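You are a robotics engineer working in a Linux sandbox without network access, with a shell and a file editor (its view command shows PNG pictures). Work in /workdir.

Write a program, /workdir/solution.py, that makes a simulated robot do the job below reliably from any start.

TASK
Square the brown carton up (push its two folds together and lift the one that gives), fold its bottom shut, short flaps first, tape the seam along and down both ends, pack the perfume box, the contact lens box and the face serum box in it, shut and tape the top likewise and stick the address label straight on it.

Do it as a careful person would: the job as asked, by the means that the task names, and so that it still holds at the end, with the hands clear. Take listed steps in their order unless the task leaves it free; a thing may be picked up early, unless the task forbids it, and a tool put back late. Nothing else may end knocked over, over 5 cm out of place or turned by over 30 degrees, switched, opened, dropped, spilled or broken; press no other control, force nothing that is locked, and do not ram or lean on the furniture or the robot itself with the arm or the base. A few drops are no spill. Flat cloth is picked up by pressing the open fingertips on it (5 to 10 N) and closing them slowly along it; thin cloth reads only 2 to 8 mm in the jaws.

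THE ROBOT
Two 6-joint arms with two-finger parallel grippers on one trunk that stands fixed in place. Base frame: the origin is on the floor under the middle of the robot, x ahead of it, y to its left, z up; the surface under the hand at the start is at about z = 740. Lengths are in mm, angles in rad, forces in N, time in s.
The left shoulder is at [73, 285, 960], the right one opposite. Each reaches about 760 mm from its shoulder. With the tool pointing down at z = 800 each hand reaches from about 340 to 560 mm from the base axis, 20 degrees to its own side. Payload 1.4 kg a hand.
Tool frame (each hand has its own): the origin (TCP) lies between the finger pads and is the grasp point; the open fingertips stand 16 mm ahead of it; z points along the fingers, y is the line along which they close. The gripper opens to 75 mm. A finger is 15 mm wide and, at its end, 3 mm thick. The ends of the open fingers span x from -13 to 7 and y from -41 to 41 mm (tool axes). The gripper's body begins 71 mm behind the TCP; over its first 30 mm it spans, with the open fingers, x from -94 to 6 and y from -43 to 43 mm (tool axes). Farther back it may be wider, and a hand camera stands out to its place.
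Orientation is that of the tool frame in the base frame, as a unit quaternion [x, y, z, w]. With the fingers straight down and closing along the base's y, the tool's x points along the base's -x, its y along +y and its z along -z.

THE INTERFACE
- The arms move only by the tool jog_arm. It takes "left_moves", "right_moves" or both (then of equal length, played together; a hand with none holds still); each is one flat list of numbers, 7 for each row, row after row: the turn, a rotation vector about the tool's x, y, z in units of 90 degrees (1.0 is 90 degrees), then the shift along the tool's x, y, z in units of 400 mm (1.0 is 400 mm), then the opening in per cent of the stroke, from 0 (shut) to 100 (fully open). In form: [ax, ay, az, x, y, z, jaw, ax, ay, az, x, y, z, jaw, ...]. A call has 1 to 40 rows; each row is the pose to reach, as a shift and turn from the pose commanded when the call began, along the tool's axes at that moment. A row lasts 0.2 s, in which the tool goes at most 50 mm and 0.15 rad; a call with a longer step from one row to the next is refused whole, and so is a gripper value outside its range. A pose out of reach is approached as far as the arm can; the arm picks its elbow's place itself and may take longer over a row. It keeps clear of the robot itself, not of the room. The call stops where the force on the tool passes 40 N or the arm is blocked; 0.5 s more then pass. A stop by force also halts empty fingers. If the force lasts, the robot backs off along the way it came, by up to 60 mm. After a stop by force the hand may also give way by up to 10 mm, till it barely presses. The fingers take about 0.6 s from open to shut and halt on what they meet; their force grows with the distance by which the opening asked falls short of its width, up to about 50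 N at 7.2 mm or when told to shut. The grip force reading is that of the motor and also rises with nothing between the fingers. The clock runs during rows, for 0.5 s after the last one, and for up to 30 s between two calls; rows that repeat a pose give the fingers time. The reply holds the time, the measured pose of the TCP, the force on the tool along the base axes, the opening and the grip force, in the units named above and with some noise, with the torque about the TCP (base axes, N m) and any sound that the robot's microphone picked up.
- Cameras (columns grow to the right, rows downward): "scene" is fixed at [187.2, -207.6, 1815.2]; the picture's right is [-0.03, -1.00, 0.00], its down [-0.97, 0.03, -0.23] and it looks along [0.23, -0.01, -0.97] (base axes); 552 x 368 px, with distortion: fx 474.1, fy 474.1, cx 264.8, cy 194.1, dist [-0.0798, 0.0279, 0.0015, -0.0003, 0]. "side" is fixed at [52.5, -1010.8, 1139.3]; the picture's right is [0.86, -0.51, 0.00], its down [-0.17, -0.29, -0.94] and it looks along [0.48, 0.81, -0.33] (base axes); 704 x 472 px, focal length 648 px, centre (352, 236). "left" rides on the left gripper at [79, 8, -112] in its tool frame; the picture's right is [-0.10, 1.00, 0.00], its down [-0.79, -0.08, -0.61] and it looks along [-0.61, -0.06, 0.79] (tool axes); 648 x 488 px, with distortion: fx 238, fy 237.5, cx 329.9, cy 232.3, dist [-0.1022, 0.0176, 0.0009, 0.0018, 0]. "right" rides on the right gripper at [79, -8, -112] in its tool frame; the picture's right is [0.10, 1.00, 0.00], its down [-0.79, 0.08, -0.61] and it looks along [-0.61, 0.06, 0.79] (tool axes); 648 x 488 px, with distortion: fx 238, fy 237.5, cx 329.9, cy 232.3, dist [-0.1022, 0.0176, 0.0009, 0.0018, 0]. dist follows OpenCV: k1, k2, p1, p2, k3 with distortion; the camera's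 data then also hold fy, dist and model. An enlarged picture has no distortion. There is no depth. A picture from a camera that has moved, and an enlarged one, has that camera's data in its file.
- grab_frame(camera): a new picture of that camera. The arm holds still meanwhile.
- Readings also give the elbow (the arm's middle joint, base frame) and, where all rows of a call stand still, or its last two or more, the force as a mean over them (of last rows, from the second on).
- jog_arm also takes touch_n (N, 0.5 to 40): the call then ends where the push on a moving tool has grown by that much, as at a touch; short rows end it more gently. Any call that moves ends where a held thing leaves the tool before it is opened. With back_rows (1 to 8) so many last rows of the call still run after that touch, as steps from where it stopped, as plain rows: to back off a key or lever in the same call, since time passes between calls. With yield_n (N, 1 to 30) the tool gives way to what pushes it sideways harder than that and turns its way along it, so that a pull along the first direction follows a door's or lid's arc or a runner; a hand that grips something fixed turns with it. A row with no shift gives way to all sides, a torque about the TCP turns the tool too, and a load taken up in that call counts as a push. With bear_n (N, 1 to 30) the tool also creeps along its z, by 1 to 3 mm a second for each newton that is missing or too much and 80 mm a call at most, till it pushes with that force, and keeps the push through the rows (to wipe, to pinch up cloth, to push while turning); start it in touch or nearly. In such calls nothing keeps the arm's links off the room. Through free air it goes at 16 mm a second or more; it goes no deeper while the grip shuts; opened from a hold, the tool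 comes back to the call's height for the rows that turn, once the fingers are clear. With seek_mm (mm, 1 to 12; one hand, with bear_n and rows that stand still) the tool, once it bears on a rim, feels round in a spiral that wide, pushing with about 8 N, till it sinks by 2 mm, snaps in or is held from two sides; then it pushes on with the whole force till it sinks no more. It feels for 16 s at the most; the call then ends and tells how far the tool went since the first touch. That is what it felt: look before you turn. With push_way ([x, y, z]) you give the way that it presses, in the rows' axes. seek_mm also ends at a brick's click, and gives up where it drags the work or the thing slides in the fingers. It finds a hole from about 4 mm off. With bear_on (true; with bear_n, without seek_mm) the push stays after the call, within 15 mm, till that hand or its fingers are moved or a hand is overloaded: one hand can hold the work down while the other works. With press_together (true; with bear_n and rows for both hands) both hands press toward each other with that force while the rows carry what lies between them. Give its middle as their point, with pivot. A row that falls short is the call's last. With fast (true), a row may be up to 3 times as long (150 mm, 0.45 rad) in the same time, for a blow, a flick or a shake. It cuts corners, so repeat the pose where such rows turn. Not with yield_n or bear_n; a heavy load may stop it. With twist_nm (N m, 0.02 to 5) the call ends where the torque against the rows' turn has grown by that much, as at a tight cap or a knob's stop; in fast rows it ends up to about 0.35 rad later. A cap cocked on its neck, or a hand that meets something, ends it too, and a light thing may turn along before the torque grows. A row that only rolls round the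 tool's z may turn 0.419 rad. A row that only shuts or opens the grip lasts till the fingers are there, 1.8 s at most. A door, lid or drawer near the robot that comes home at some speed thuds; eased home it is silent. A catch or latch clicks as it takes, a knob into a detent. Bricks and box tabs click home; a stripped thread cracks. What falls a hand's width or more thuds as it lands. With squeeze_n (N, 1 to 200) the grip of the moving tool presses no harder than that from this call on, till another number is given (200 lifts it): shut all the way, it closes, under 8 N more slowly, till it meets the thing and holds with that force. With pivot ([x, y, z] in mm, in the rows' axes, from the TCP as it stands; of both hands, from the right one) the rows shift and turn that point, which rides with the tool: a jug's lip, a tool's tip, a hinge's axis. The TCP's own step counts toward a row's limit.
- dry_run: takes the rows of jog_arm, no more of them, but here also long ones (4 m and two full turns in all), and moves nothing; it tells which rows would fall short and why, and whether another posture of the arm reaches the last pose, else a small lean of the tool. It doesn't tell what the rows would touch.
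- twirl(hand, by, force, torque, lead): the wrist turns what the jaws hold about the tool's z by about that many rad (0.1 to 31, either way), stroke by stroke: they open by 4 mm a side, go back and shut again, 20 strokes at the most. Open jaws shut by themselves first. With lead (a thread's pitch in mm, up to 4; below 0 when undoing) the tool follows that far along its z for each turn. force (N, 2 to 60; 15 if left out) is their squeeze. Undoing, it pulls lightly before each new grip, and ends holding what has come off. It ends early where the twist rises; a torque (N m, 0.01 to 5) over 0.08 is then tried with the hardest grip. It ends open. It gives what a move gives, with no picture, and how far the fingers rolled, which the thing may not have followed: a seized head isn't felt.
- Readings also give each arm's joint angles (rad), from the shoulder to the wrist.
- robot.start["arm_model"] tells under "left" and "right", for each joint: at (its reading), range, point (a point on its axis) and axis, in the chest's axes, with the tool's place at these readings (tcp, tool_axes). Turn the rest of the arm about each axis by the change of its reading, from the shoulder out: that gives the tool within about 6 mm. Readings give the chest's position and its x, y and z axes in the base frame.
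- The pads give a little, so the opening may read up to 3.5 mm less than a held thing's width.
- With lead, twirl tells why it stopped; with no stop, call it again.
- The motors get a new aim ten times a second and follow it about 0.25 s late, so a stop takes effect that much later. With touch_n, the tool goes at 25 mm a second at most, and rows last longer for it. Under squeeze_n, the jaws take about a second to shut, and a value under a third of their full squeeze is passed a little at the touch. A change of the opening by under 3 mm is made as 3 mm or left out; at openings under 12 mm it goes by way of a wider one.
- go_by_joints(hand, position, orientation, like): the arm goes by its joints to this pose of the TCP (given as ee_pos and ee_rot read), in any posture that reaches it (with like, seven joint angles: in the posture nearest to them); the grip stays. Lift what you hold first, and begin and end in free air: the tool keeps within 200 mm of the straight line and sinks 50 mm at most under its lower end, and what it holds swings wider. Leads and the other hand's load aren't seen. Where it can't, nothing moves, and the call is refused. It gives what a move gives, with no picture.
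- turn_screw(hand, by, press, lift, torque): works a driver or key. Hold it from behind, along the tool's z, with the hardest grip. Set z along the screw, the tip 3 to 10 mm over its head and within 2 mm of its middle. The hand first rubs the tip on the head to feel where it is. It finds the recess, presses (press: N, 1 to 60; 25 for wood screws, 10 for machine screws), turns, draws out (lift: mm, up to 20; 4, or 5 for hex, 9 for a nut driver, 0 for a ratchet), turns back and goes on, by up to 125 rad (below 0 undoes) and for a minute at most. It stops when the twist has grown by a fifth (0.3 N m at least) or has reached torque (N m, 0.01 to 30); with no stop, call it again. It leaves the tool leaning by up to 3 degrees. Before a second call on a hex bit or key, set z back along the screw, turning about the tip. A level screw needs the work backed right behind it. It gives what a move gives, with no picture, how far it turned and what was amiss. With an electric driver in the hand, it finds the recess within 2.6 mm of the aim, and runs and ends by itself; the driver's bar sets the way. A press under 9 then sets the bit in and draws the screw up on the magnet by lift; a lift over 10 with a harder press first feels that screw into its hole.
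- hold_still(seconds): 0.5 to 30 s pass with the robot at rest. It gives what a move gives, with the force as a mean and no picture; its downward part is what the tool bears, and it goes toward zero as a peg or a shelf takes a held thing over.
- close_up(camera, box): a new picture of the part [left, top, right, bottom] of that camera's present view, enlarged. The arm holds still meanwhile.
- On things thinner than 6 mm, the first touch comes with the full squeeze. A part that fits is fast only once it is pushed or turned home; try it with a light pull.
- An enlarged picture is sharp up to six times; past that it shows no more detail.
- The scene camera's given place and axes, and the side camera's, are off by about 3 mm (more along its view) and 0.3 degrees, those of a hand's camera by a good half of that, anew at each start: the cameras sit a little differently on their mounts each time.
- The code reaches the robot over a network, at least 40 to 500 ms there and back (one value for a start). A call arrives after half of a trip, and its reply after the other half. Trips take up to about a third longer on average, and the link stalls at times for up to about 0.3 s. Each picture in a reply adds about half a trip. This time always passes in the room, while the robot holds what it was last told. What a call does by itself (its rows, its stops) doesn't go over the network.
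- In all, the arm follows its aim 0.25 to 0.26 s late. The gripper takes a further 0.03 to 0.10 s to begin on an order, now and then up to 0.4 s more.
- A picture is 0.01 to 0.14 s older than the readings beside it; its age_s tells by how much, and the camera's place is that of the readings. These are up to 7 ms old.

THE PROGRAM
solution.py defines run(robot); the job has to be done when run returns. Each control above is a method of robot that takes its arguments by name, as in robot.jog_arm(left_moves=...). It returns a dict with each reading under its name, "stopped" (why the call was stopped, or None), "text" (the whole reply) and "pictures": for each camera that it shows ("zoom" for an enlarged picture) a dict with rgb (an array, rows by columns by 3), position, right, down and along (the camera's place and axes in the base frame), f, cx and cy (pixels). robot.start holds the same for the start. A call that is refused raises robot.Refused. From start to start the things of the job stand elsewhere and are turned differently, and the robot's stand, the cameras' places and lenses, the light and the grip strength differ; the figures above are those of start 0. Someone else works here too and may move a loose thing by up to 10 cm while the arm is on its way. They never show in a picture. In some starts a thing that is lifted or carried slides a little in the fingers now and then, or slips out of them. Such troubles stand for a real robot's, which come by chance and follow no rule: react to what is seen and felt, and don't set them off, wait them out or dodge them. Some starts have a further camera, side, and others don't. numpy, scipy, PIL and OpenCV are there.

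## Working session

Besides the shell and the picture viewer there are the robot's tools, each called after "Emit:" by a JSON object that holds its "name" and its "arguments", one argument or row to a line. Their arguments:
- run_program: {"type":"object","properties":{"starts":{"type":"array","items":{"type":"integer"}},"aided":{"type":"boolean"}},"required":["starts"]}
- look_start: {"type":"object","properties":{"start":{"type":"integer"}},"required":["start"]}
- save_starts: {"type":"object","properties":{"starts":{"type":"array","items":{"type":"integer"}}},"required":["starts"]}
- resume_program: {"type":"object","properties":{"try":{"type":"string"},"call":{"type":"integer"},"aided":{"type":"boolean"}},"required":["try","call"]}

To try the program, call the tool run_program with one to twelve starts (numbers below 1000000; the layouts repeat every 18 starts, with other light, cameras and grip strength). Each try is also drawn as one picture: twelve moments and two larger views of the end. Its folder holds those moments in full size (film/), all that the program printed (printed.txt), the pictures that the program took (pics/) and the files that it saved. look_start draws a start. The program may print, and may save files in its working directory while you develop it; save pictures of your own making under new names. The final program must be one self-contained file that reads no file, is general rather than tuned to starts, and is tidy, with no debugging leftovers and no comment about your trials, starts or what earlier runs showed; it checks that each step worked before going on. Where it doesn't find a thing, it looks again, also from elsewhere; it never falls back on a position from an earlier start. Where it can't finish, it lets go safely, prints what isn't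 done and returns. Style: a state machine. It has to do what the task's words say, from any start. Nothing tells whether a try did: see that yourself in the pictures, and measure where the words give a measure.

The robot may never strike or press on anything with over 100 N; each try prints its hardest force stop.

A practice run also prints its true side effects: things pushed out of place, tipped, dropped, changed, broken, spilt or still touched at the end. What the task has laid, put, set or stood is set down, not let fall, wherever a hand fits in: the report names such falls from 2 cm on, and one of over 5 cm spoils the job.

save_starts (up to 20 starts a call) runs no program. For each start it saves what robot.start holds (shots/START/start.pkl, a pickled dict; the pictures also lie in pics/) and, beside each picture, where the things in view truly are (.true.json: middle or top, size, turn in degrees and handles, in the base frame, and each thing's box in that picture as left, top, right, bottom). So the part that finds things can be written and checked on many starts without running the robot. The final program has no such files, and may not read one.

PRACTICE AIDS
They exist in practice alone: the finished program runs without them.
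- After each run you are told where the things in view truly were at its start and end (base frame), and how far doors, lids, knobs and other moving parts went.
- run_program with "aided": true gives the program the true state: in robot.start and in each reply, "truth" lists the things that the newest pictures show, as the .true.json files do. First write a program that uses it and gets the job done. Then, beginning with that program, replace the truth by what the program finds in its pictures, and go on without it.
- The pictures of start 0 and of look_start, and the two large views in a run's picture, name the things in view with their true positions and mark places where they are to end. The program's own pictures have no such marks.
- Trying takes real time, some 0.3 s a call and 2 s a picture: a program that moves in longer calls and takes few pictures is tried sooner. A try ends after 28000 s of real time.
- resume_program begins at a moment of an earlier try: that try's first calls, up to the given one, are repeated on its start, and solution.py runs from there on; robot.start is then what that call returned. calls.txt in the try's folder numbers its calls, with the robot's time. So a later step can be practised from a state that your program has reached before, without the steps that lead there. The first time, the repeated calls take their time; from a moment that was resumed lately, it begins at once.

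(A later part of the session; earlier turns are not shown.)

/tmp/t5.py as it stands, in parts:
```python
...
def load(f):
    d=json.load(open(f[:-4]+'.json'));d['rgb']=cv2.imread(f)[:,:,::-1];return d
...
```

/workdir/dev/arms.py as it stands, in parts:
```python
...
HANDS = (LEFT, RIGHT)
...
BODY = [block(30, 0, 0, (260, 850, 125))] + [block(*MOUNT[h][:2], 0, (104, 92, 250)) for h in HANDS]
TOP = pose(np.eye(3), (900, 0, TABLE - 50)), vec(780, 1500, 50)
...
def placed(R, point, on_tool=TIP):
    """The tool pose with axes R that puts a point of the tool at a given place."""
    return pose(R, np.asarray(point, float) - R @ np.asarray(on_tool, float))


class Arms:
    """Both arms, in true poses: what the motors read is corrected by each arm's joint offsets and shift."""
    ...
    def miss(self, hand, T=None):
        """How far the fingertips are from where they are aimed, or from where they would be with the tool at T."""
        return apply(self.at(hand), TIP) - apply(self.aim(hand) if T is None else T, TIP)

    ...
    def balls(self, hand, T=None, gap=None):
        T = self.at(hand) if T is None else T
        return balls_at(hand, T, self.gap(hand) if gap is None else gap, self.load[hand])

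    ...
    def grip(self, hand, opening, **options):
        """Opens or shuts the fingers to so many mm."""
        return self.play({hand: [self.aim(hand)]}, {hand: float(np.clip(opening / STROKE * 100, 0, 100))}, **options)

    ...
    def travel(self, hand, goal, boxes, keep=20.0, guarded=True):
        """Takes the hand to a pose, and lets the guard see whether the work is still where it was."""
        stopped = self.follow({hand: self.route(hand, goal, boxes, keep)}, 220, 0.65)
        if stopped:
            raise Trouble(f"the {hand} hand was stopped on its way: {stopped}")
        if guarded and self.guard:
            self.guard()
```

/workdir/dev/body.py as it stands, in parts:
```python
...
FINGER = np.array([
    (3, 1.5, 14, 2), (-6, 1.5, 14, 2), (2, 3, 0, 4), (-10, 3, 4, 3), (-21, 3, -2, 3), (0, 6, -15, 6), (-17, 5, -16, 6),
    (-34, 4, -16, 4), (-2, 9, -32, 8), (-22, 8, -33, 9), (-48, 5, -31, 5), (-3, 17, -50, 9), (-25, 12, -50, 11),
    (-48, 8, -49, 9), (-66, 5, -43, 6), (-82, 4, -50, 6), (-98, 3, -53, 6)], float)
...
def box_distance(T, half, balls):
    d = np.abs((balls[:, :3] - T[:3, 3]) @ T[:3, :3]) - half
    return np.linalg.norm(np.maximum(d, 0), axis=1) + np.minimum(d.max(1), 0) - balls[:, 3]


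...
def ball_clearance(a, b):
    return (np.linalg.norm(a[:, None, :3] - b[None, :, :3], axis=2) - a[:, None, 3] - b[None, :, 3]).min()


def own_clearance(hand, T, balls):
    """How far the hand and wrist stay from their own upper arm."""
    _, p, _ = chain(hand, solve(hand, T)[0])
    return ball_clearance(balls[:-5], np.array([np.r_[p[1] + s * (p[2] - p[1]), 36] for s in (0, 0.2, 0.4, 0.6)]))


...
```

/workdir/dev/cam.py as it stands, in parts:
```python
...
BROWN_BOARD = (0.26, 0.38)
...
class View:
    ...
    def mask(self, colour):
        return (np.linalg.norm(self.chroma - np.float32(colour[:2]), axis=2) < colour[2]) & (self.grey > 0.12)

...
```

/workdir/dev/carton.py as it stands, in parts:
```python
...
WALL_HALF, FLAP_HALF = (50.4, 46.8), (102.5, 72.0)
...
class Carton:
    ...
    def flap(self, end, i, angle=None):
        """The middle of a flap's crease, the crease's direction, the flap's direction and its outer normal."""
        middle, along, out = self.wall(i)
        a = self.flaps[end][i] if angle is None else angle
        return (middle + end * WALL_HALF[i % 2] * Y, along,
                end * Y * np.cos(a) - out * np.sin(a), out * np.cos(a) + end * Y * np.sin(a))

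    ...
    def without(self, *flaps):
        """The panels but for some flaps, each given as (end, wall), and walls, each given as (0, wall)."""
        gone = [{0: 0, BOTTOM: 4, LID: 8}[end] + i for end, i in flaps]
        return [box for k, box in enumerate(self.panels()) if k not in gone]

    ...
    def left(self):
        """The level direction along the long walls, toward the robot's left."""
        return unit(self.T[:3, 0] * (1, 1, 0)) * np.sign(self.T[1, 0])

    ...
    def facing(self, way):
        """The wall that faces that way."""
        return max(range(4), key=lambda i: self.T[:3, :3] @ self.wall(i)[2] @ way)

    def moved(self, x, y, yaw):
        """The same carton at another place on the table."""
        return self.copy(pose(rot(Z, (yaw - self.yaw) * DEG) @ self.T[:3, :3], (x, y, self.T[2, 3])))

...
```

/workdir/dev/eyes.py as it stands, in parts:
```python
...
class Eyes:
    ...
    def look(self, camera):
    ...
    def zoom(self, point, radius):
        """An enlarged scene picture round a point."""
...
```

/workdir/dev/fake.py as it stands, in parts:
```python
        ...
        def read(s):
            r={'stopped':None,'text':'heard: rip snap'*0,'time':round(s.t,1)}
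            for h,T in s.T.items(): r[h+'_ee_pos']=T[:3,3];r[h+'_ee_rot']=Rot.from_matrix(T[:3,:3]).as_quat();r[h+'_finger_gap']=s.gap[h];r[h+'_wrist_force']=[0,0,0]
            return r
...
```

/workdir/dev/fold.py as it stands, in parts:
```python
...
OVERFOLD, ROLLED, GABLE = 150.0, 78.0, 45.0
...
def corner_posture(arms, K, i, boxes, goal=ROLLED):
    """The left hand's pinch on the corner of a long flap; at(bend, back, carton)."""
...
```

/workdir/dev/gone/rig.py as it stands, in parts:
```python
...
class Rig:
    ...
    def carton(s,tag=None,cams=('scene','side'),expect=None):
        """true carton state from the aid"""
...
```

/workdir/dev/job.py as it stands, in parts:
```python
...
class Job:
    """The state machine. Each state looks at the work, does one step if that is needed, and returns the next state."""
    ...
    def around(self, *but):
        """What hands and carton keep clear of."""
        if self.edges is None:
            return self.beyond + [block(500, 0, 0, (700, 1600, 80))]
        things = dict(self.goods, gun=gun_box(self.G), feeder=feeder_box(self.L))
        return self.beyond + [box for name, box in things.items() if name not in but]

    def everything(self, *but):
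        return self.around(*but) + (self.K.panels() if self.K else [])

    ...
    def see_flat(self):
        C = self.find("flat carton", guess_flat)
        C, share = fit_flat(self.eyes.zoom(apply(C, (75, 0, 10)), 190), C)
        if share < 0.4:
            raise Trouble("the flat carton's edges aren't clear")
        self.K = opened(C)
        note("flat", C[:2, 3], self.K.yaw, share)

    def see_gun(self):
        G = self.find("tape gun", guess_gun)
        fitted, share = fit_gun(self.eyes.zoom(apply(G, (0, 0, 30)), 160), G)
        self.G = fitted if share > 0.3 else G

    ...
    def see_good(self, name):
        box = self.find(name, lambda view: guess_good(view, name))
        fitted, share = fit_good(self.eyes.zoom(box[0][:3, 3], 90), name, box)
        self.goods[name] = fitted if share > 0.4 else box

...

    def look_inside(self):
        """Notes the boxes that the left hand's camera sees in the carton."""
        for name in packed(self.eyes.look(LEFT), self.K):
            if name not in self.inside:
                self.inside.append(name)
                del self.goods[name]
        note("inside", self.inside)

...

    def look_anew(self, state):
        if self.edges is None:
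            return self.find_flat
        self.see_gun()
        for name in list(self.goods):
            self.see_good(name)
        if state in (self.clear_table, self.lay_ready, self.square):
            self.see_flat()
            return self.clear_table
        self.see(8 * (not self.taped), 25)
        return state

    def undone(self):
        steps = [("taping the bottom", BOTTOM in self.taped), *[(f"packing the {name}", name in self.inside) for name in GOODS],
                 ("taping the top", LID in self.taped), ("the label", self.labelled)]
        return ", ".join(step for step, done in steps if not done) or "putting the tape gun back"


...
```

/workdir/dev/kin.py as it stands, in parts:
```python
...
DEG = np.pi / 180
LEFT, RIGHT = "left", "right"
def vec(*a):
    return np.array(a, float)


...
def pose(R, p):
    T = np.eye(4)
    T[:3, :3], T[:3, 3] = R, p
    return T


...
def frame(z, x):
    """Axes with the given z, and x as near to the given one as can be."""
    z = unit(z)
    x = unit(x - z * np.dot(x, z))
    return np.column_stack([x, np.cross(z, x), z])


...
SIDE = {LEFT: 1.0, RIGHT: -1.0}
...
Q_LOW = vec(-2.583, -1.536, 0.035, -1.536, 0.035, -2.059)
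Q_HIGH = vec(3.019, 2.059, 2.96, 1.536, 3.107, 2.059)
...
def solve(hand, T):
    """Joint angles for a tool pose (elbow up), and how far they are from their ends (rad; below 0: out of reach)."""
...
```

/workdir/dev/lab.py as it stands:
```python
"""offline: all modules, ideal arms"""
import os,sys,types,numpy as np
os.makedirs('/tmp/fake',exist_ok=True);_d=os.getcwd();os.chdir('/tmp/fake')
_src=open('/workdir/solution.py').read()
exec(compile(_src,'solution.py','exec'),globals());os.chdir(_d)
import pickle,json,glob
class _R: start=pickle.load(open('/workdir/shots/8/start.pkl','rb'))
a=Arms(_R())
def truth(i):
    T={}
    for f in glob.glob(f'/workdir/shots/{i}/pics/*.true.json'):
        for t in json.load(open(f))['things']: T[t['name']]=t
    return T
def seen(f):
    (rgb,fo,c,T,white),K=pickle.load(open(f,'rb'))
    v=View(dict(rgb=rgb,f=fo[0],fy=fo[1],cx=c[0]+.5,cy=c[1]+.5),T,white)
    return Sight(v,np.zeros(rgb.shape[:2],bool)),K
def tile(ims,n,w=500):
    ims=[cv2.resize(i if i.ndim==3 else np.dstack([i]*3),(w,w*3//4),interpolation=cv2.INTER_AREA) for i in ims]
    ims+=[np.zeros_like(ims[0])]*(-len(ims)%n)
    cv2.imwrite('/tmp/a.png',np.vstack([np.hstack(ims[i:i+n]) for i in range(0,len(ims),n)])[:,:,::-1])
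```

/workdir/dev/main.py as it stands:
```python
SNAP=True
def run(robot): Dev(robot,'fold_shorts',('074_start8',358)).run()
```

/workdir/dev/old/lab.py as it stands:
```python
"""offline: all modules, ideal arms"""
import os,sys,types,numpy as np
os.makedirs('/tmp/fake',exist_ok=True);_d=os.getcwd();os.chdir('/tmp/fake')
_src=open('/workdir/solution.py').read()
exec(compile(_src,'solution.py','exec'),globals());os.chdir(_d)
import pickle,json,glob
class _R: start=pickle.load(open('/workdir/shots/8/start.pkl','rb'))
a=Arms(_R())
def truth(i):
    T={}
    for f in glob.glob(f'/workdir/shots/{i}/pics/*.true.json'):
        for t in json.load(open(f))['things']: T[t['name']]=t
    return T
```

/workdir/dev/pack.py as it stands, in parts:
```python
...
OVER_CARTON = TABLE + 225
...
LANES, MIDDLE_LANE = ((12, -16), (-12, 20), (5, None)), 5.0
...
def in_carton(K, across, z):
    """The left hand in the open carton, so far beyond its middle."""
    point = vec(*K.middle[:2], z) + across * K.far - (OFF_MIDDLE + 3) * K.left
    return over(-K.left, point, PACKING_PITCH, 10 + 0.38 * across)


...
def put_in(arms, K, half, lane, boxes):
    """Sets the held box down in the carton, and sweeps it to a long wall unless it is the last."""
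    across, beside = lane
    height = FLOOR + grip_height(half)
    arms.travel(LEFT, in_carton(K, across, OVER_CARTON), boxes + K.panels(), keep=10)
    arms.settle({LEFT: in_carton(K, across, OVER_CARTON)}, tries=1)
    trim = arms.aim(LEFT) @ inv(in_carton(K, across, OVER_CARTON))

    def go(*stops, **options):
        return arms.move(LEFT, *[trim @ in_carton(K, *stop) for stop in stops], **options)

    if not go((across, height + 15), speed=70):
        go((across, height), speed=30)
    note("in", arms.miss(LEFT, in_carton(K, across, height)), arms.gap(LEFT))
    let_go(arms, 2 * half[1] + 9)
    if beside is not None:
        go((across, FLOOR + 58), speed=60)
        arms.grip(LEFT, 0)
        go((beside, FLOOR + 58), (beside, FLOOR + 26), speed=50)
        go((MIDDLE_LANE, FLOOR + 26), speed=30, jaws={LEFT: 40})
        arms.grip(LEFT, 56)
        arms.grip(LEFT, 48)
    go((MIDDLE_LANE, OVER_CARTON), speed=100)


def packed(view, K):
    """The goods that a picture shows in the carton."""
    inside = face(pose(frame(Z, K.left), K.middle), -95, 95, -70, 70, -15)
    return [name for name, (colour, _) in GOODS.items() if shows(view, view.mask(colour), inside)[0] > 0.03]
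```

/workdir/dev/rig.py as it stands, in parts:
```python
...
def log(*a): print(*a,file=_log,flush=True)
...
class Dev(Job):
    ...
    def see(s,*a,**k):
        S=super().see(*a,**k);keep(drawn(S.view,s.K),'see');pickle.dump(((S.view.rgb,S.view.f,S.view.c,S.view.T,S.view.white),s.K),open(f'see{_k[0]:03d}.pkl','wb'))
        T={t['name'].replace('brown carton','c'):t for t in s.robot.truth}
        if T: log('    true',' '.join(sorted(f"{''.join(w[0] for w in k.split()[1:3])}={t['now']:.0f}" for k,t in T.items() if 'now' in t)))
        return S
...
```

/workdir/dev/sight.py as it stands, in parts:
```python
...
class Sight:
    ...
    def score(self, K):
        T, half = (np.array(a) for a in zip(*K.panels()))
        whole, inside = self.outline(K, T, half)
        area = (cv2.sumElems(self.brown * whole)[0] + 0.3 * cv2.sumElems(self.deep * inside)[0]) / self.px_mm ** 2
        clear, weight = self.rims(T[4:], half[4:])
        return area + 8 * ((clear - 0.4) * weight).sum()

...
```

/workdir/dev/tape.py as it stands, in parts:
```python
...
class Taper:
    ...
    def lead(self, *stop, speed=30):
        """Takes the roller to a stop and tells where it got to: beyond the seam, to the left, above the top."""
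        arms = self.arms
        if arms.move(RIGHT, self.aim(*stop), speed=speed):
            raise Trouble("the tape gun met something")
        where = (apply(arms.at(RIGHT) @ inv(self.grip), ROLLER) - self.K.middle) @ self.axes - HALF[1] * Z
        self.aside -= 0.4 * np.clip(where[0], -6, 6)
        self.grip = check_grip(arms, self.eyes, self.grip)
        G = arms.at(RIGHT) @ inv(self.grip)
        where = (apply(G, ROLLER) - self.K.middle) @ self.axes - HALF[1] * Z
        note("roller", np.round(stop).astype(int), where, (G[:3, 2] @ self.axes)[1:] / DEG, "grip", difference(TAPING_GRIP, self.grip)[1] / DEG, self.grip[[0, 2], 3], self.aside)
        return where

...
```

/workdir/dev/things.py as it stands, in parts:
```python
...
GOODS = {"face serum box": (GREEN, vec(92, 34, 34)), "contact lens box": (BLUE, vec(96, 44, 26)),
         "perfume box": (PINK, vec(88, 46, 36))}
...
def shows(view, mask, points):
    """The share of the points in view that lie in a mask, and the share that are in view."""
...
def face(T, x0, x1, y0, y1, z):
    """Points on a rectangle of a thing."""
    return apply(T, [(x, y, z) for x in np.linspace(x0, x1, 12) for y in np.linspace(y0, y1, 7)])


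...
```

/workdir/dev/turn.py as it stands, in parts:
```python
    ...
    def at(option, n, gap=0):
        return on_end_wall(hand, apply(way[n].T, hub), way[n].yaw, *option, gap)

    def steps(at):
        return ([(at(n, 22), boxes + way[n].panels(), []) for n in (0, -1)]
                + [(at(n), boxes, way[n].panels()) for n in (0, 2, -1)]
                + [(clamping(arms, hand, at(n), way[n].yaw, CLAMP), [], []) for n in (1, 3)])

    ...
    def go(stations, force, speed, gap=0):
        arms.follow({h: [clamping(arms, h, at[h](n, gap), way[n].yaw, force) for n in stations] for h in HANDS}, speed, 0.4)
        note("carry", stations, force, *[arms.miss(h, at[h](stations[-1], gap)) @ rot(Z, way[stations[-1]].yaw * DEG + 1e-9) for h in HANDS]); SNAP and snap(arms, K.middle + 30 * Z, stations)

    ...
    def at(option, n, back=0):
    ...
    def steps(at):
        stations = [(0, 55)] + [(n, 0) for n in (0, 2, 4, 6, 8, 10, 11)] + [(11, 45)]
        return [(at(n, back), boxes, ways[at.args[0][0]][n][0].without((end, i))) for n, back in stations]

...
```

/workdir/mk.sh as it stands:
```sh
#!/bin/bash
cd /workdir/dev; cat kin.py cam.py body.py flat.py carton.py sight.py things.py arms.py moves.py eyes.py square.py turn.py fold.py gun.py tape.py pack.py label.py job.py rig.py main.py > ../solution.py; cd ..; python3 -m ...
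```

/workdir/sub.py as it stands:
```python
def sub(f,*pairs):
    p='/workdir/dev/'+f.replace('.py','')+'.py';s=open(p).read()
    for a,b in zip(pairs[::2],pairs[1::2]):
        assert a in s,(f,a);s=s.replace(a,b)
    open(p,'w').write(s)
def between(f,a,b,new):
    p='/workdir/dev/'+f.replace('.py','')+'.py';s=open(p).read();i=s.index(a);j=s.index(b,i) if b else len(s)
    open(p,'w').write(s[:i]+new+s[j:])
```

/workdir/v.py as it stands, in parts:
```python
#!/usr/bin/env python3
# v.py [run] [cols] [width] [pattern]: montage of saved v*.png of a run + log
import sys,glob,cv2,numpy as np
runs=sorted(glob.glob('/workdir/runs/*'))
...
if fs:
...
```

View /tmp/a.png

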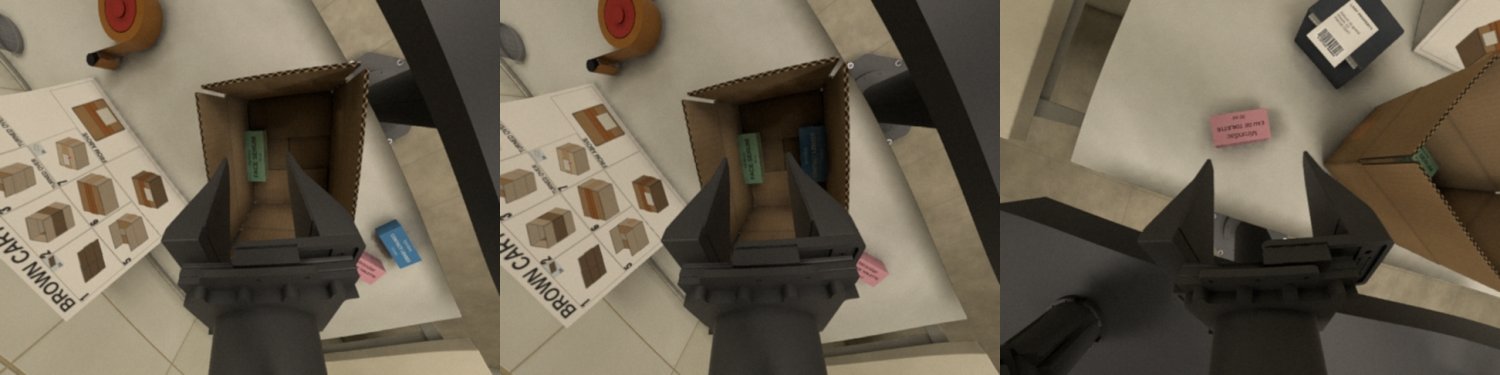

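```bash
cd /workdir && ls runs/054_*/pics/*left.png | tail -4; cat > /tmp/t.py <<'E'
exec(open('dev/lab.py').read())
def lv(f): 
    d=json.load(open(f[:-3]+'json'));d['rgb']=cv2.imread(f)[:,:,::-1]
    return d
d=lv('runs/076_start8/pics/519_left.png');print([k for k in d])
fs=['runs/076_start8/pics/519_left.png',sorted(glob.glob('runs/054_*/pics/*left.png'))[-1],'runs/076_start8/pics/605_zoom.png',sorted(glob.glob('runs/054_*/pics/*zoom.png'))[-2]]
ims=[]
for f in fs:
    rgb=cv2.imread(f)[:,:,::-1].astype(np.float32)
    c=rgb.reshape(-1,3);c=c[c[:,1]>0.7*np.percentile(c[:,1],90)];w=np.median(c,0)
    lev=cv2.GaussianBlur(rgb,(0,0),.8)/w;l=np.log(lev+.02);ch=l[...,:2]-l[...,1:]
    ims.append(np.clip(np.dstack([128+200*ch[...,0],np.full(ch.shape[:2],128),128-200*ch[...,1]]),0,255).astype(np.uint8))
    for n,m in(('blue',(ch[...,0]<-.15)&(ch[...,1]<0)),('green',(ch[...,0]<-.06)&(ch[...,1]>.14)),('pink',(ch[...,0]>.25)&(ch[...,1]<.1))):
        if m.sum()>50: print(f[-14:],n,m.sum(),np.round(np.percentile(ch[m],(10,50,90),axis=0).ravel()*100),np.round(np.percentile(lev.mean(2)[m],(10,50))*100))
tile(ims,4,400)
E
python3 /tmp/t.py
```

```text
['position', 'right', 'down', 'along', 'f', 'cx', 'cy', 'fy', 'dist', 'model', 'age_s', 'rgb']ls: cannot access 'runs/054_*/pics/*left.png': No such file or directory
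Traceback (most recent call last):
  File "/tmp/t.py", line 6, in <module>
    fs=['runs/076_start8/pics/519_left.png',sorted(glob.glob('runs/054_*/pics/*left.png'))[-1],'runs/076_start8/pics/605_zoom.png',sorted(glob.glob('runs/054_*/pics/*zoom.png'))[-2]]
                                            ~~~~~~~~~~~~~~~~~~~~~~~~~~~~~~~~~~~~~~~~~~~~~~^^^^
IndexError: list index out of range
```

View /tmp/a.png

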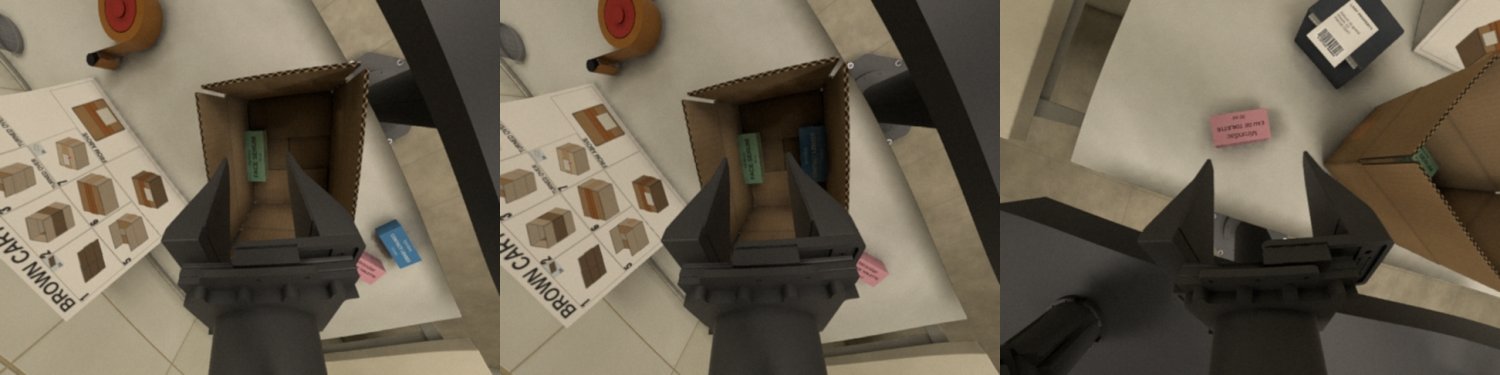

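```bash
cd /workdir && sed -i "s#^fs=.*#fs=['runs/076_start8/pics/519_left.png','runs/076_start8/pics/605_zoom.png']#; s#^    ims.append.*#    if 'left' in f: ch,lev=ch[130:250,300:440],lev[130:250,300:440]#; /^tile/d" /tmp/t.py && python3 /tmp/t.py; cat dev/label.py
```

```text
['position', 'right', 'down', 'along', 'f', 'cx', 'cy', 'fy', 'dist', 'model', 'age_s', 'rgb']
s/519_left.png blue 2056 [-53. -26. -31. -14. -20.  -7.] [ 9. 16.]
s/519_left.png green 1699 [-27.  16. -24.  18. -13.  23.] [28. 38.]
s/605_zoom.png blue 865 [-37. -22. -33. -18. -19. -10.] [23. 25.]
s/605_zoom.png green 1591 [-26.  16. -23.  18. -14.  25.] [31. 43.]
s/605_zoom.png pink 2283 [ 29. -13.  31. -13.  34. -12.] [70. 90.]

# ---------------------------------------------------------------- the address label

BITE, DABS = 14.0, (40, 10, -18, -42)
# The pinch's way down, as (back, height), on which the drooping end touches first and then stays.
LAYING = ((-27, 90), (-27, 62), (-17, 48), (-9, 34), (-4, 20), (-2, 10), (-2, 5))
HANGING_LABEL = np.array([(x, 0, z, 22) for x in (-15, 15) for z in (35, 60, 85)], float)


def pinching_label(L, pitch, flip, back=0, up=0):
    """The fingers over and under the label's end, pointing down by pitch."""
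    R = frame(L[:3, 0] * np.cos(pitch * DEG) - Z * np.sin(pitch * DEG), flip * L[:3, 1])
    return placed(R, apply(L, (BITE - LABEL_HALF[0] - back, 0, up)))


def label_place(K, hand):
    """Where the label belongs: along the seam, on the near flap, its pinched end toward the hand."""
    return pose(frame(Z, -SIDE[hand] * K.left), K.middle - 36 * K.far + HALF[1] * Z)


def smoothing_posture(arms, L, hand, K, boxes, others, span):
    """Fingertips on the label; at(x, height)."""
    own = SIDE[hand] * K.left

    def at(option, x, up=0):
        lean, pitch, flip = option
        R = rot(K.left, -pitch * DEG) @ leaning(own, lean, flip * own)
        return placed(R, apply(L, (x, 0, up)), (5 if flip > 0 else -8, 0, 16))

    return choose(arms, hand, at, choices((35, 25, 45, 15), (0,), (1, -1)),
                  lambda at: [(at(x, up), boxes, []) for x in span for up in (30, 0)], 40, 12, others)


def label_posture(arms, L, K, hand, boxes):
    """The pinch that peels the label off its feeder and lays it on the carton; at(label, back, height)."""
    P = label_place(K, hand)

    def at(option, label, back=0, up=0):
        return pinching_label(label, *option, back, up)

    def steps(at):
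        return ([(at(L, *stop), boxes + K.panels(), [feeder_box(L)]) for stop in ((45, 0), (0, 0), (0, 120))]
                + [(at(P, *stop), boxes + [feeder_box(L)], K.panels()) for stop in (LAYING[0], LAYING[-1], (40, 10))])

    return choose(arms, hand, at, choices((30, 38, 22), (1, -1)), steps, 26, 6)


def labelling_spare(arms, L, K, hand, boxes):
    pinch, P = label_posture(arms, L, K, hand, boxes), label_place(K, hand)
    if pinch.spare < -10:
        return pinch.spare
    others = arms.balls(hand, pinch.at(P, *LAYING[-1]), 0)
    return min(pinch.spare - 1, smoothing_posture(arms, P, OTHER[hand], K, boxes + [feeder_box(L)], others, DABS[:2]).spare - 4,
               smoothing_posture(arms, P, OTHER[hand], K, boxes + [feeder_box(L)], None, DABS[2:]).spare - 4)


def peel(arms, hand, at, L, boxes):
    """Pinches the label's free end and lifts it off its feeder."""
    arms.grip(hand, 26, squeeze_n=200)
    arms.travel(hand, at(L, 45), boxes, keep=12)
    arms.move(hand, at(L, 8), speed=40)
    arms.settle({hand: at(L, 8)})
    arms.shift(hand, 8 * L[:3, 0], speed=40)
    arms.grip(hand, 0)
    note("label", arms.gap(hand))
    arms.move(hand, at(L, 0, 45), speed=30)
    arms.move(hand, at(L, 0, 120), speed=60)
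    arms.load[hand] = HANGING_LABEL


def lay_label(arms, hand, at, K, boxes):
    """Lays the pinched label down; the other hand presses it on, before and after the pinch lets go."""
    P, other, around = label_place(K, hand), OTHER[hand], boxes + K.panels()
    way = [at(P, *stop) for stop in LAYING]
    arms.travel(hand, way[0], around, keep=20)
    arms.settle({hand: way[0]})
    arms.load[hand], trim = None, arms.aim(hand) @ inv(way[0])
    arms.move(hand, *[trim @ T for T in way[1:]], speed=30)

    def dab(on, x, stay=False):
        arms.move(other, on(x, 12), on(x, 1), speed=40)
        touch_down(arms, {other: on(x)}, 7)
        if not stay:
            arms.move(other, on(x, 1), on(x, 12), speed=40)

    on = need(smoothing_posture(arms, P, other, K, boxes, arms.balls(hand), DABS[:2]), "press the label on")
    arms.grip(other, 36)
    arms.travel(other, on(DABS[0], 30), around, keep=12, guarded=False)
    dab(on, DABS[0])
    dab(on, DABS[1], stay=True)
    arms.shift(hand, 4 * Z, jaws={hand: 16})
    arms.rest()
    arms.shift(hand, -40 * P[:3, 0], speed=30)
    arms.shift(hand, 50 * Z)
    arms.travel(hand, PARK[hand], around, guarded=False)
    arms.move(other, on(DABS[1], 1), on(DABS[1], 12), speed=40)
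    on = need(smoothing_posture(arms, P, other, K, boxes, None, DABS[2:]), "press the label on")
    for x in DABS[2:]:
        dab(on, x)
    arms.move(other, on(DABS[-1], 40))
```

```bash
cd /workdir && cat > /tmp/e.py <<'E'
from sub import *
between('pack','def packed(',None,'''def packed(view, K):
    """The goods that a picture shows in the carton, where the walls' light makes them browner."""
    inside = face(pose(frame(Z, K.left), K.middle), -95, 95, -70, 70, -15)
    shaded = {name: 0.7 * vec(*colour) + 0.3 * vec(*BROWN_BOARD, 0) for name, (colour, _) in GOODS.items()}
    return [name for name in GOODS if shows(view, view.mask(GOODS[name][0]) | view.mask(shaded[name]), inside)[0] > 0.03]
''')
sub('pack','''    if not go((across, height + 15), speed=70):
        go((across, height), speed=30)
''','''    for up in (48, 38, 28, 18, 9, 0):
        if go((across, height + up), speed=70) or arms.miss(LEFT, in_carton(K, across, height + up))[2] > 5:
            break
''')
sub('job','''    def look_inside(self):
        """Notes the boxes that the left hand's camera sees in the carton."""
        for name in packed(self.eyes.look(LEFT), self.K):''','''    def look_inside(self):
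        """Notes the boxes that the left hand's camera sees in the carton."""
        self.arms.grip(LEFT, 48, squeeze_n=200)
        self.arms.travel(LEFT, in_carton(self.K, MIDDLE_LANE, OVER_CARTON), self.everything(), keep=10, guarded=False)
        for name in packed(self.eyes.look(LEFT), self.K):''')
between('job','    def look_anew(','    def undone(','''    def look_anew(self, state):
        if self.edges is None:
            return self.find_flat
        if state in (self.clear_table, self.lay_ready, self.square):
            state = self.clear_table
            self.see_flat()
        else:
            self.see(8 * (not self.taped), 25)
        if state == self.pack:
            with suppress(Trouble):
                self.look_inside()
        self.see_gun()
        for name in list(self.goods):
            self.see_good(name)
        return state

''')
E
python3 /tmp/e.py && printf "def run(robot): Dev(robot,None,('076_start8',443)).run()\n" > dev/main.py && ./mk.sh && python3 -c "import solution"; sed -i 's/        note("roller"/        0 and note("roller"/' dev/tape.py; grep -c '0 and note("roller"' dev/tape.py; ./mk.sh
```

```text
1
```

Emit:
{"name": "resume_program", "arguments": {
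  "try": "076_start8",
  "call": 443
}}

```text
start 8: the program ran to its end; ended at 1078 s after 162 calls; force stops 0; side effects: none; picture: runs/077_start8/film.png
truly, at the start (base frame, mm): brown carton middle [340.0, -108.0, 742.0], turned -79.0 degrees; perfume box middle [357.0, 194.0, 758.0], turned 119.0 degrees; brown carton inside top [296.0, -117.0, 818.0], turned -79.0 degrees; contact lens box middle [272.0, 184.0, 753.0], turned 95.0 degrees; face serum box middle [526.0, 264.0, 757.0], turned -100.0 degrees; address label middle [535.0, 101.0, 815.0], turned -118.0 degrees; brown carton left wall middle [334.0, -79.0, 748.0], turned to 2.0 degrees (shut 90.0, open 0.0); brown carton left bottom flap middle [251.0, -96.0, 748.0], turned to 0.0 degrees (shut 90.0, open 0.0); brown carton front bottom flap middle [253.0, -126.0, 742.0], turned to 0.0 degrees (shut 90.0, open 0.0); brown carton left top flap middle [417.0, -62.0, 748.0], turned to 0.0 degrees (shut 90.0, open 0.0); brown carton back wall middle [370.0, -255.0, 751.0], turned to 178.0 degrees (shut 90.0, open 0.0); brown carton front top flap middle [427.0, -91.0, 742.0], turned to 0.0 degrees (shut 90.0, open 0.0); brown carton back bottom flap middle [283.0, -273.0, 751.0], turned to 0.0 degrees (shut 90.0, open 0.0); brown carton right wall middle [376.0, -285.0, 744.0], turned to 2.0 degrees (shut 90.0, open 0.0); brown carton right bottom flap middle [293.0, -302.0, 744.0], turned to -0.0 degrees (shut 90.0, open 0.0); brown carton back top flap middle [457.0, -238.0, 751.0], turned to 0.0 degrees (shut 90.0, open 0.0)
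truly, at the end (base frame, mm): brown carton middle [458.0, -150.0, 792.0], turned -102.0 degrees; perfume box middle [392.0, -136.0, 765.0], turned -105.0 degrees; brown carton inside top [383.0, -134.0, 748.0], turned -102.0 degrees; contact lens box middle [330.0, -127.0, 760.0], turned 78.0 degrees; face serum box middle [438.0, -152.0, 764.0], turned -102.0 degrees; address label middle [535.0, 101.0, 815.0], turned -118.0 degrees; red tape gun middle [450.0, -498.0, 769.0], turned 32.0 degrees; brown carton right wall middle [360.0, -241.0, 792.0], turned to 88.2 degrees (shut 90.0, open 0.0)
truly, parts that move: brown carton left wall turns from 90 (shut) to 0 (open) degrees: 2 at the start, 2 to 88.2 on the way, 88.2 at the end; brown carton left bottom flap turns from 90 (shut) to 0 (open) degrees: 0 at the start, 0 to 90 on the way, 89.7 at the end; brown carton front bottom flap turns from 90 (shut) to 0 (open) degrees: 0 at the start, 0 to 90.3 on the way, 90 at the end; brown carton left top flap turns from 90 (shut) to 0 (open) degrees: 0 at the start, 0 to 143.2 on the way, 86.5 at the end; brown carton back wall turns from 90 (shut) to 0 (open) degrees: 178 at the start, 91.8 to 178 on the way, 91.8 at the end; brown carton front top flap turns from 90 (shut) to 0 (open) degrees: 0 at the start, -42.3 to 1.3 on the way, -18.3 at the end; brown carton back bottom flap turns from 90 (shut) to 0 (open) degrees: 0 at the start, 0 to 90.3 on the way, 90 at the end; brown carton right wall turns from 90 (shut) to 0 (open) degrees: 2 at the start, 2 to 88.2 on the way, 88.2 at the end
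fold_longs: no room to fold a long flap
fold_longs: no room to fold a long flap
fold_longs: no room to fold a long flap
fold_longs: no room to fold a long flap
fold_longs: I didn't manage to fold the far long flap of the top
Not done: taping the top, the label
```

```bash
cd /workdir && ./v.py - 4 400 '00[1-8]' ; cut -c1-170 runs/077_start8/log.txt | grep -v "\. long [1-6]\|\. short 45" | head -56
```

```text
pack n=443 t=0 cpu=0
  . good contact lens box [-6.1  3.1] [48. 22. 13.] 0.87
  . gripped 43.7
  . in [0.7 0.2 1.9] 43.7
  . inside ['face serum box', 'contact lens box']
pack n=472 t=814 cpu=1
  . good perfume box [-4.2  3.3] [44. 23. 18.] 0.95
  . gripped 46.2
  . in [ 1.8 -6.7  4.2] 45.9
  . inside ['face serum box', 'contact lens box', 'perfume box']
pack n=496 t=854 cpu=2
  . seen 377 -89 U yaw -25 skew 90 [ 0 -1  0  2] 0.92
fold_shorts n=498 t=860 cpu=5
  . place 380 -140 U yaw -13 skew 90 [ 0 -1  0  2] 5.5
  . carry [0] 0 [-1.8  2.  -2. ] [-0.1 -0.7 -0.1]
  . carry [0] 14.0 [-2.1 -5.3  2.9] [0.4 2.8 2.1]
  . carry [1] 14.0 [-3.1 -4.8  0.4] [0.8 2.6 1.6]
  . carry [2, 3] 14.0 [-5.2 -3.6  0.4] [0.3 2.8 0.7]
  . carry range(4, 5) 14.0 [-4.  -3.8  3.9] [-0.9  2.5  2.9]
  . carry [-1] 0 [-0.4  1.6  0.7] [0.5 0.1 0.6]
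  . carry [-1] 0 [ 0.8  0.8 -1.6] [ 2.5 -1.2 -0.7]
  . seen 378 -139 U yaw -13 skew 90 [-1  1  2  0] 0.9
  . pinch left 2.8 [0.5 0.5 0.7]
  . splayed [-16.5   6.7  -5.4] [12.7 -3.5  4.7]
  . short 90 [-5.2 -1.1  1.8] [ 1.6  5.5 -8.4]
  . short 150.0 [-0.7  5.9  3.9] [ -0.2  -1.4 -10.6]
  . seen 384 -135 U yaw -11 skew 90 [-18  87  -4   1] 0.9
fold_shorts n=538 t=959 cpu=11
  . place 380 -160 U yaw -8 skew 90 [-18  87  -4   1] 3.1
  . pinch right 2.8 [ 1.6 -0.   0. ]
  . short 90 [-5.4  4.6  3.2] [ 0.8 -2.9 -5.3]
  . short 150.0 [-5.1 -5.2  4.2] [ 1.7  2.9 -1.6]
  . seen 384 -135 U yaw -11 skew 90 [-18  87  -4  87] 0.9
fold_shorts n=557 t=1013 cpu=14
  . pinch left 2.8 [ 0.2  2.2 -0. ]
  . long 70 [ 5.1 -1.9 -0.4] [-1.  -0.8 -1.4]
  . long 78.0 [ 4.6 -1.5 -0.8] [ 0.   0.3 -0.7]
  . long 78.0 [ 4.2 -1.4 -1.2] [-0.4  0.2 -0.5]
  . seen 385 -136 U yaw -11 skew 90 [-16  87  43  87] 0.92
fold_longs n=579 t=1056 cpu=15
!! fold_longs no room to fold a long flap ['fold_long', 'need'] 579
  . TROUBLE fold_longs no room to fold a long flap
  . seen 385 -136 U yaw -11 skew 90 [-16  87  43  87] 0.92
fold_longs n=586 t=1060 cpu=17
!! fold_longs no room to fold a long flap ['fold_long', 'need'] 586
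  . TROUBLE fold_longs no room to fold a long flap
  . seen 385 -136 U yaw -11 skew 90 [-17  87  44  87] 0.91
fold_longs n=591 t=1065 cpu=19
!! fold_longs no room to fold a long flap ['fold_long', 'need'] 591
  . TROUBLE fold_longs no room to fold a long flap
  . seen 385 -136 U yaw -11 skew 90 [-17  87  44  87] 0.91
fold_longs n=596 t=1069 cpu=21
!! fold_longs no room to fold a long flap ['fold_long', 'need'] 596
  . TROUBLE fold_longs no room to fold a long flap
  . seen 385 -136 U yaw -11 skew 90 [-17  87  44  87] 0.91
fold_longs n=601 t=1073 cpu=23
```

View /tmp/a.png

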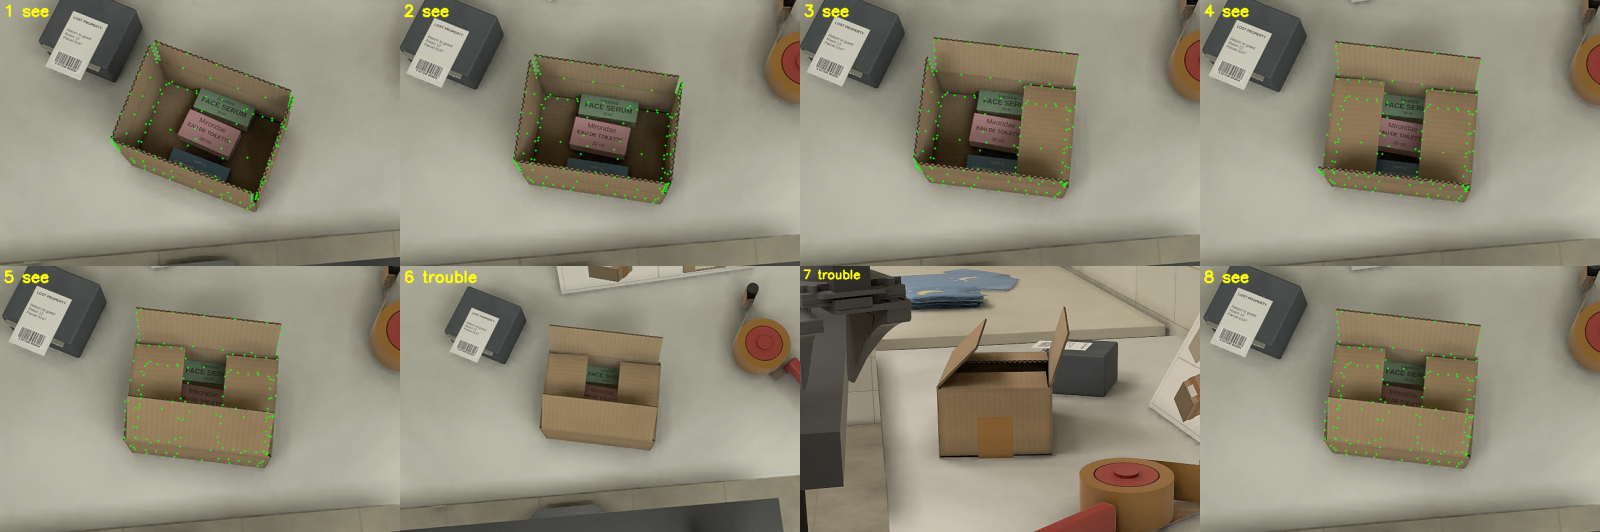

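```bash
cd /workdir && cat >> dev/lab.py <<'E'
def ck(f):
    d=pickle.load(open(glob.glob(f)[0],'rb'));J=Job.__new__(Job);J.__dict__.update(d['j']);J.arms=Arms.__new__(Arms);J.arms.__dict__.update(d['a']);return J
def why(arms,hand,steps,gap,others=None):
    for n,(T,avoid,touch) in enumerate(steps):
        q,m=arms.solve(hand,T);b=arms.balls(hand,T,gap);depth=(b[:,:3]-T[:3,3])@T[:3,2]+b[:,3];hind=(depth<-12)|(np.arange(len(b))>=2*len(FINGER))
        def w(bs,bx):
            if not bx: return '-'
            D=np.array([box_distance(*x,bs) for x in bx]);i,j=np.unravel_index(D.argmin(),D.shape);return f'{D.min():.0f}(box{i},ball{j})'
        print(' ',n,f'reach {m/DEG*2-6:.0f} j{np.minimum(q-Q_LOW,Q_HIGH-q).argmin()}','avoid',w(b,avoid+BODY),'touch',w(b[hind],touch+[TOP]),f'own {own_clearance(hand,T,b):.0f}','' if others is None else round(ball_clearance(b,others)-10))
_choose=choose
def explain(f):
    global choose
    def c(arms,hand,at,options,steps,gap,enough,others=None):
        p=_choose(arms,hand,at,options,steps,gap,enough,others);print(hand,p.at and p.at.args,round(p.spare,1));p.at and why(arms,hand,steps(p.at),gap,others);return p
    choose=c
    try: return f()
    finally: choose=_choose
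E
cat > /tmp/t.py <<'E'
exec(open('dev/lab.py').read())
J=ck('runs/077_start8/fold_longs_579.ck');K=J.K
explain(lambda:corner_posture(J.arms,K,K.facing(K.far),J.around()))
for yaw in (-25,-11,-3,5,15,30):
  print(yaw,[[round(corner_posture(J.arms,N,N.facing(s*N.far),J.around()).spare) for s in(1,)] for N in [K.moved(x,y,yaw) for x,y in((385,-136),(350,-136),(385,-180),(385,-90),(420,-136))]])
E
python3 /tmp/t.py
```

```text
left (82,) -5.1
  0 reach 8 j4 avoid 1(box2,ball55) touch 76(box11,ball41) own 250 
  1 reach 23 j4 avoid 2(box2,ball55) touch 48(box9,ball10) own 164 
  2 reach 15 j4 avoid -5(box2,ball55) touch 58(box0,ball1) own 243 
  3 reach 26 j4 avoid -5(box2,ball55) touch 54(box10,ball11) own 202 
  4 reach 35 j4 avoid -2(box2,ball55) touch 20(box9,ball13) own 170 
  5 reach 2 j3 avoid 3(box2,ball55) touch 7(box3,ball11) own 160 
-25 [[-143], [-106], [-139], [-139], [-183]]
-11 [[-5], [-11], [-7], [-4], [-19]]
-3 [[-12], [-24], [-3], [-20], [-2]]
5 [[-20], [-32], [-8], [-33], [-9]]
15 [[-25], [-35], [-10], [-41], [-15]]
30 [[-23], [-25], [-21], [-38], [-13]]
```

```bash
cd /workdir && cat > /tmp/t.py <<'E'
exec(open('dev/lab.py').read())
J=ck('runs/077_start8/fold_longs_579.ck');K0=J.K
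def cp(K,i,hand,lean,flip,now,boxes):
    end=K.upper
    def at(bend,back=0):
        crease,along,way,_=K.flap(end,i,bend*DEG)
        own=along*np.sign(K.T[:3,:3]@along@K.left)*SIDE[hand]
        R=frame(-way*np.cos(lean*DEG)-own*np.sin(lean*DEG),flip*way)
        return K.T@placed(R,crease+way*56+own*(FLAP_HALF[0]-22),(0,0,10+back))
    rest=K.without((end,i))
    st=[(at(now,45),boxes,rest),(at(GABLE,45),boxes,rest)]+[(at(b),boxes,rest) for b in np.linspace(now,ROLLED,4)]
    return round(score(a,hand,st,4,None,30,-np.inf))
for s in (-1,1):
 for hand in HANDS:
  for flip in(-1,1):
    out=[]
    for x,y,yaw in((380,-140,-8),(340,-140,-8),(380,-200,-8),(380,-140,10),(380,-140,25),(380,-140,42),(380,-140,-25)):
        K=K0.moved(x,y,yaw);K.flaps[K.upper][K.facing(-K.far)]=(45 if s>0 else 0)*DEG
        out.append(max((cp(K,K.facing(s*K.far),hand,l,flip,-12,[]),l) for l in(45,55,65,75,85,95)))
    print('near' if s<0 else 'far ',hand,flip,out)
E
python3 /tmp/t.py
```

```text
near left -1 [(7, 85), (7, 85), (7, 85), (5, 75), (-7, 65), (-10, 45), (-116, 85)]
near left 1 [(-56, 65), (-42, 55), (-69, 55), (-91, 45), (-105, 85), (-102, 95), (-74, 85)]
near right -1 [(-60, 65), (-51, 55), (-78, 65), (-109, 65), (-131, 45), (-133, 45), (-14, 65)]
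near right 1 [(-11, 85), (-1, 85), (-28, 85), (-52, 85), (-91, 85), (-131, 45), (-12, 55)]
far  left -1 [(-5, 85), (-9, 45), (7, 85), (-9, 55), (-9, 45), (-9, 45), (-119, 75)]
far  left 1 [(-1, 45), (-9, 45), (-27, 55), (-50, 45), (-90, 45), (-105, 95), (-103, 75)]
far  right -1 [(-46, 65), (-71, 65), (-32, 55), (-71, 45), (-92, 45), (-132, 45), (-95, 85)]
far  right 1 [(0, 65), (4, 65), (-14, 45), (-68, 45), (-93, 45), (-145, 45), (-43, 85)]
```

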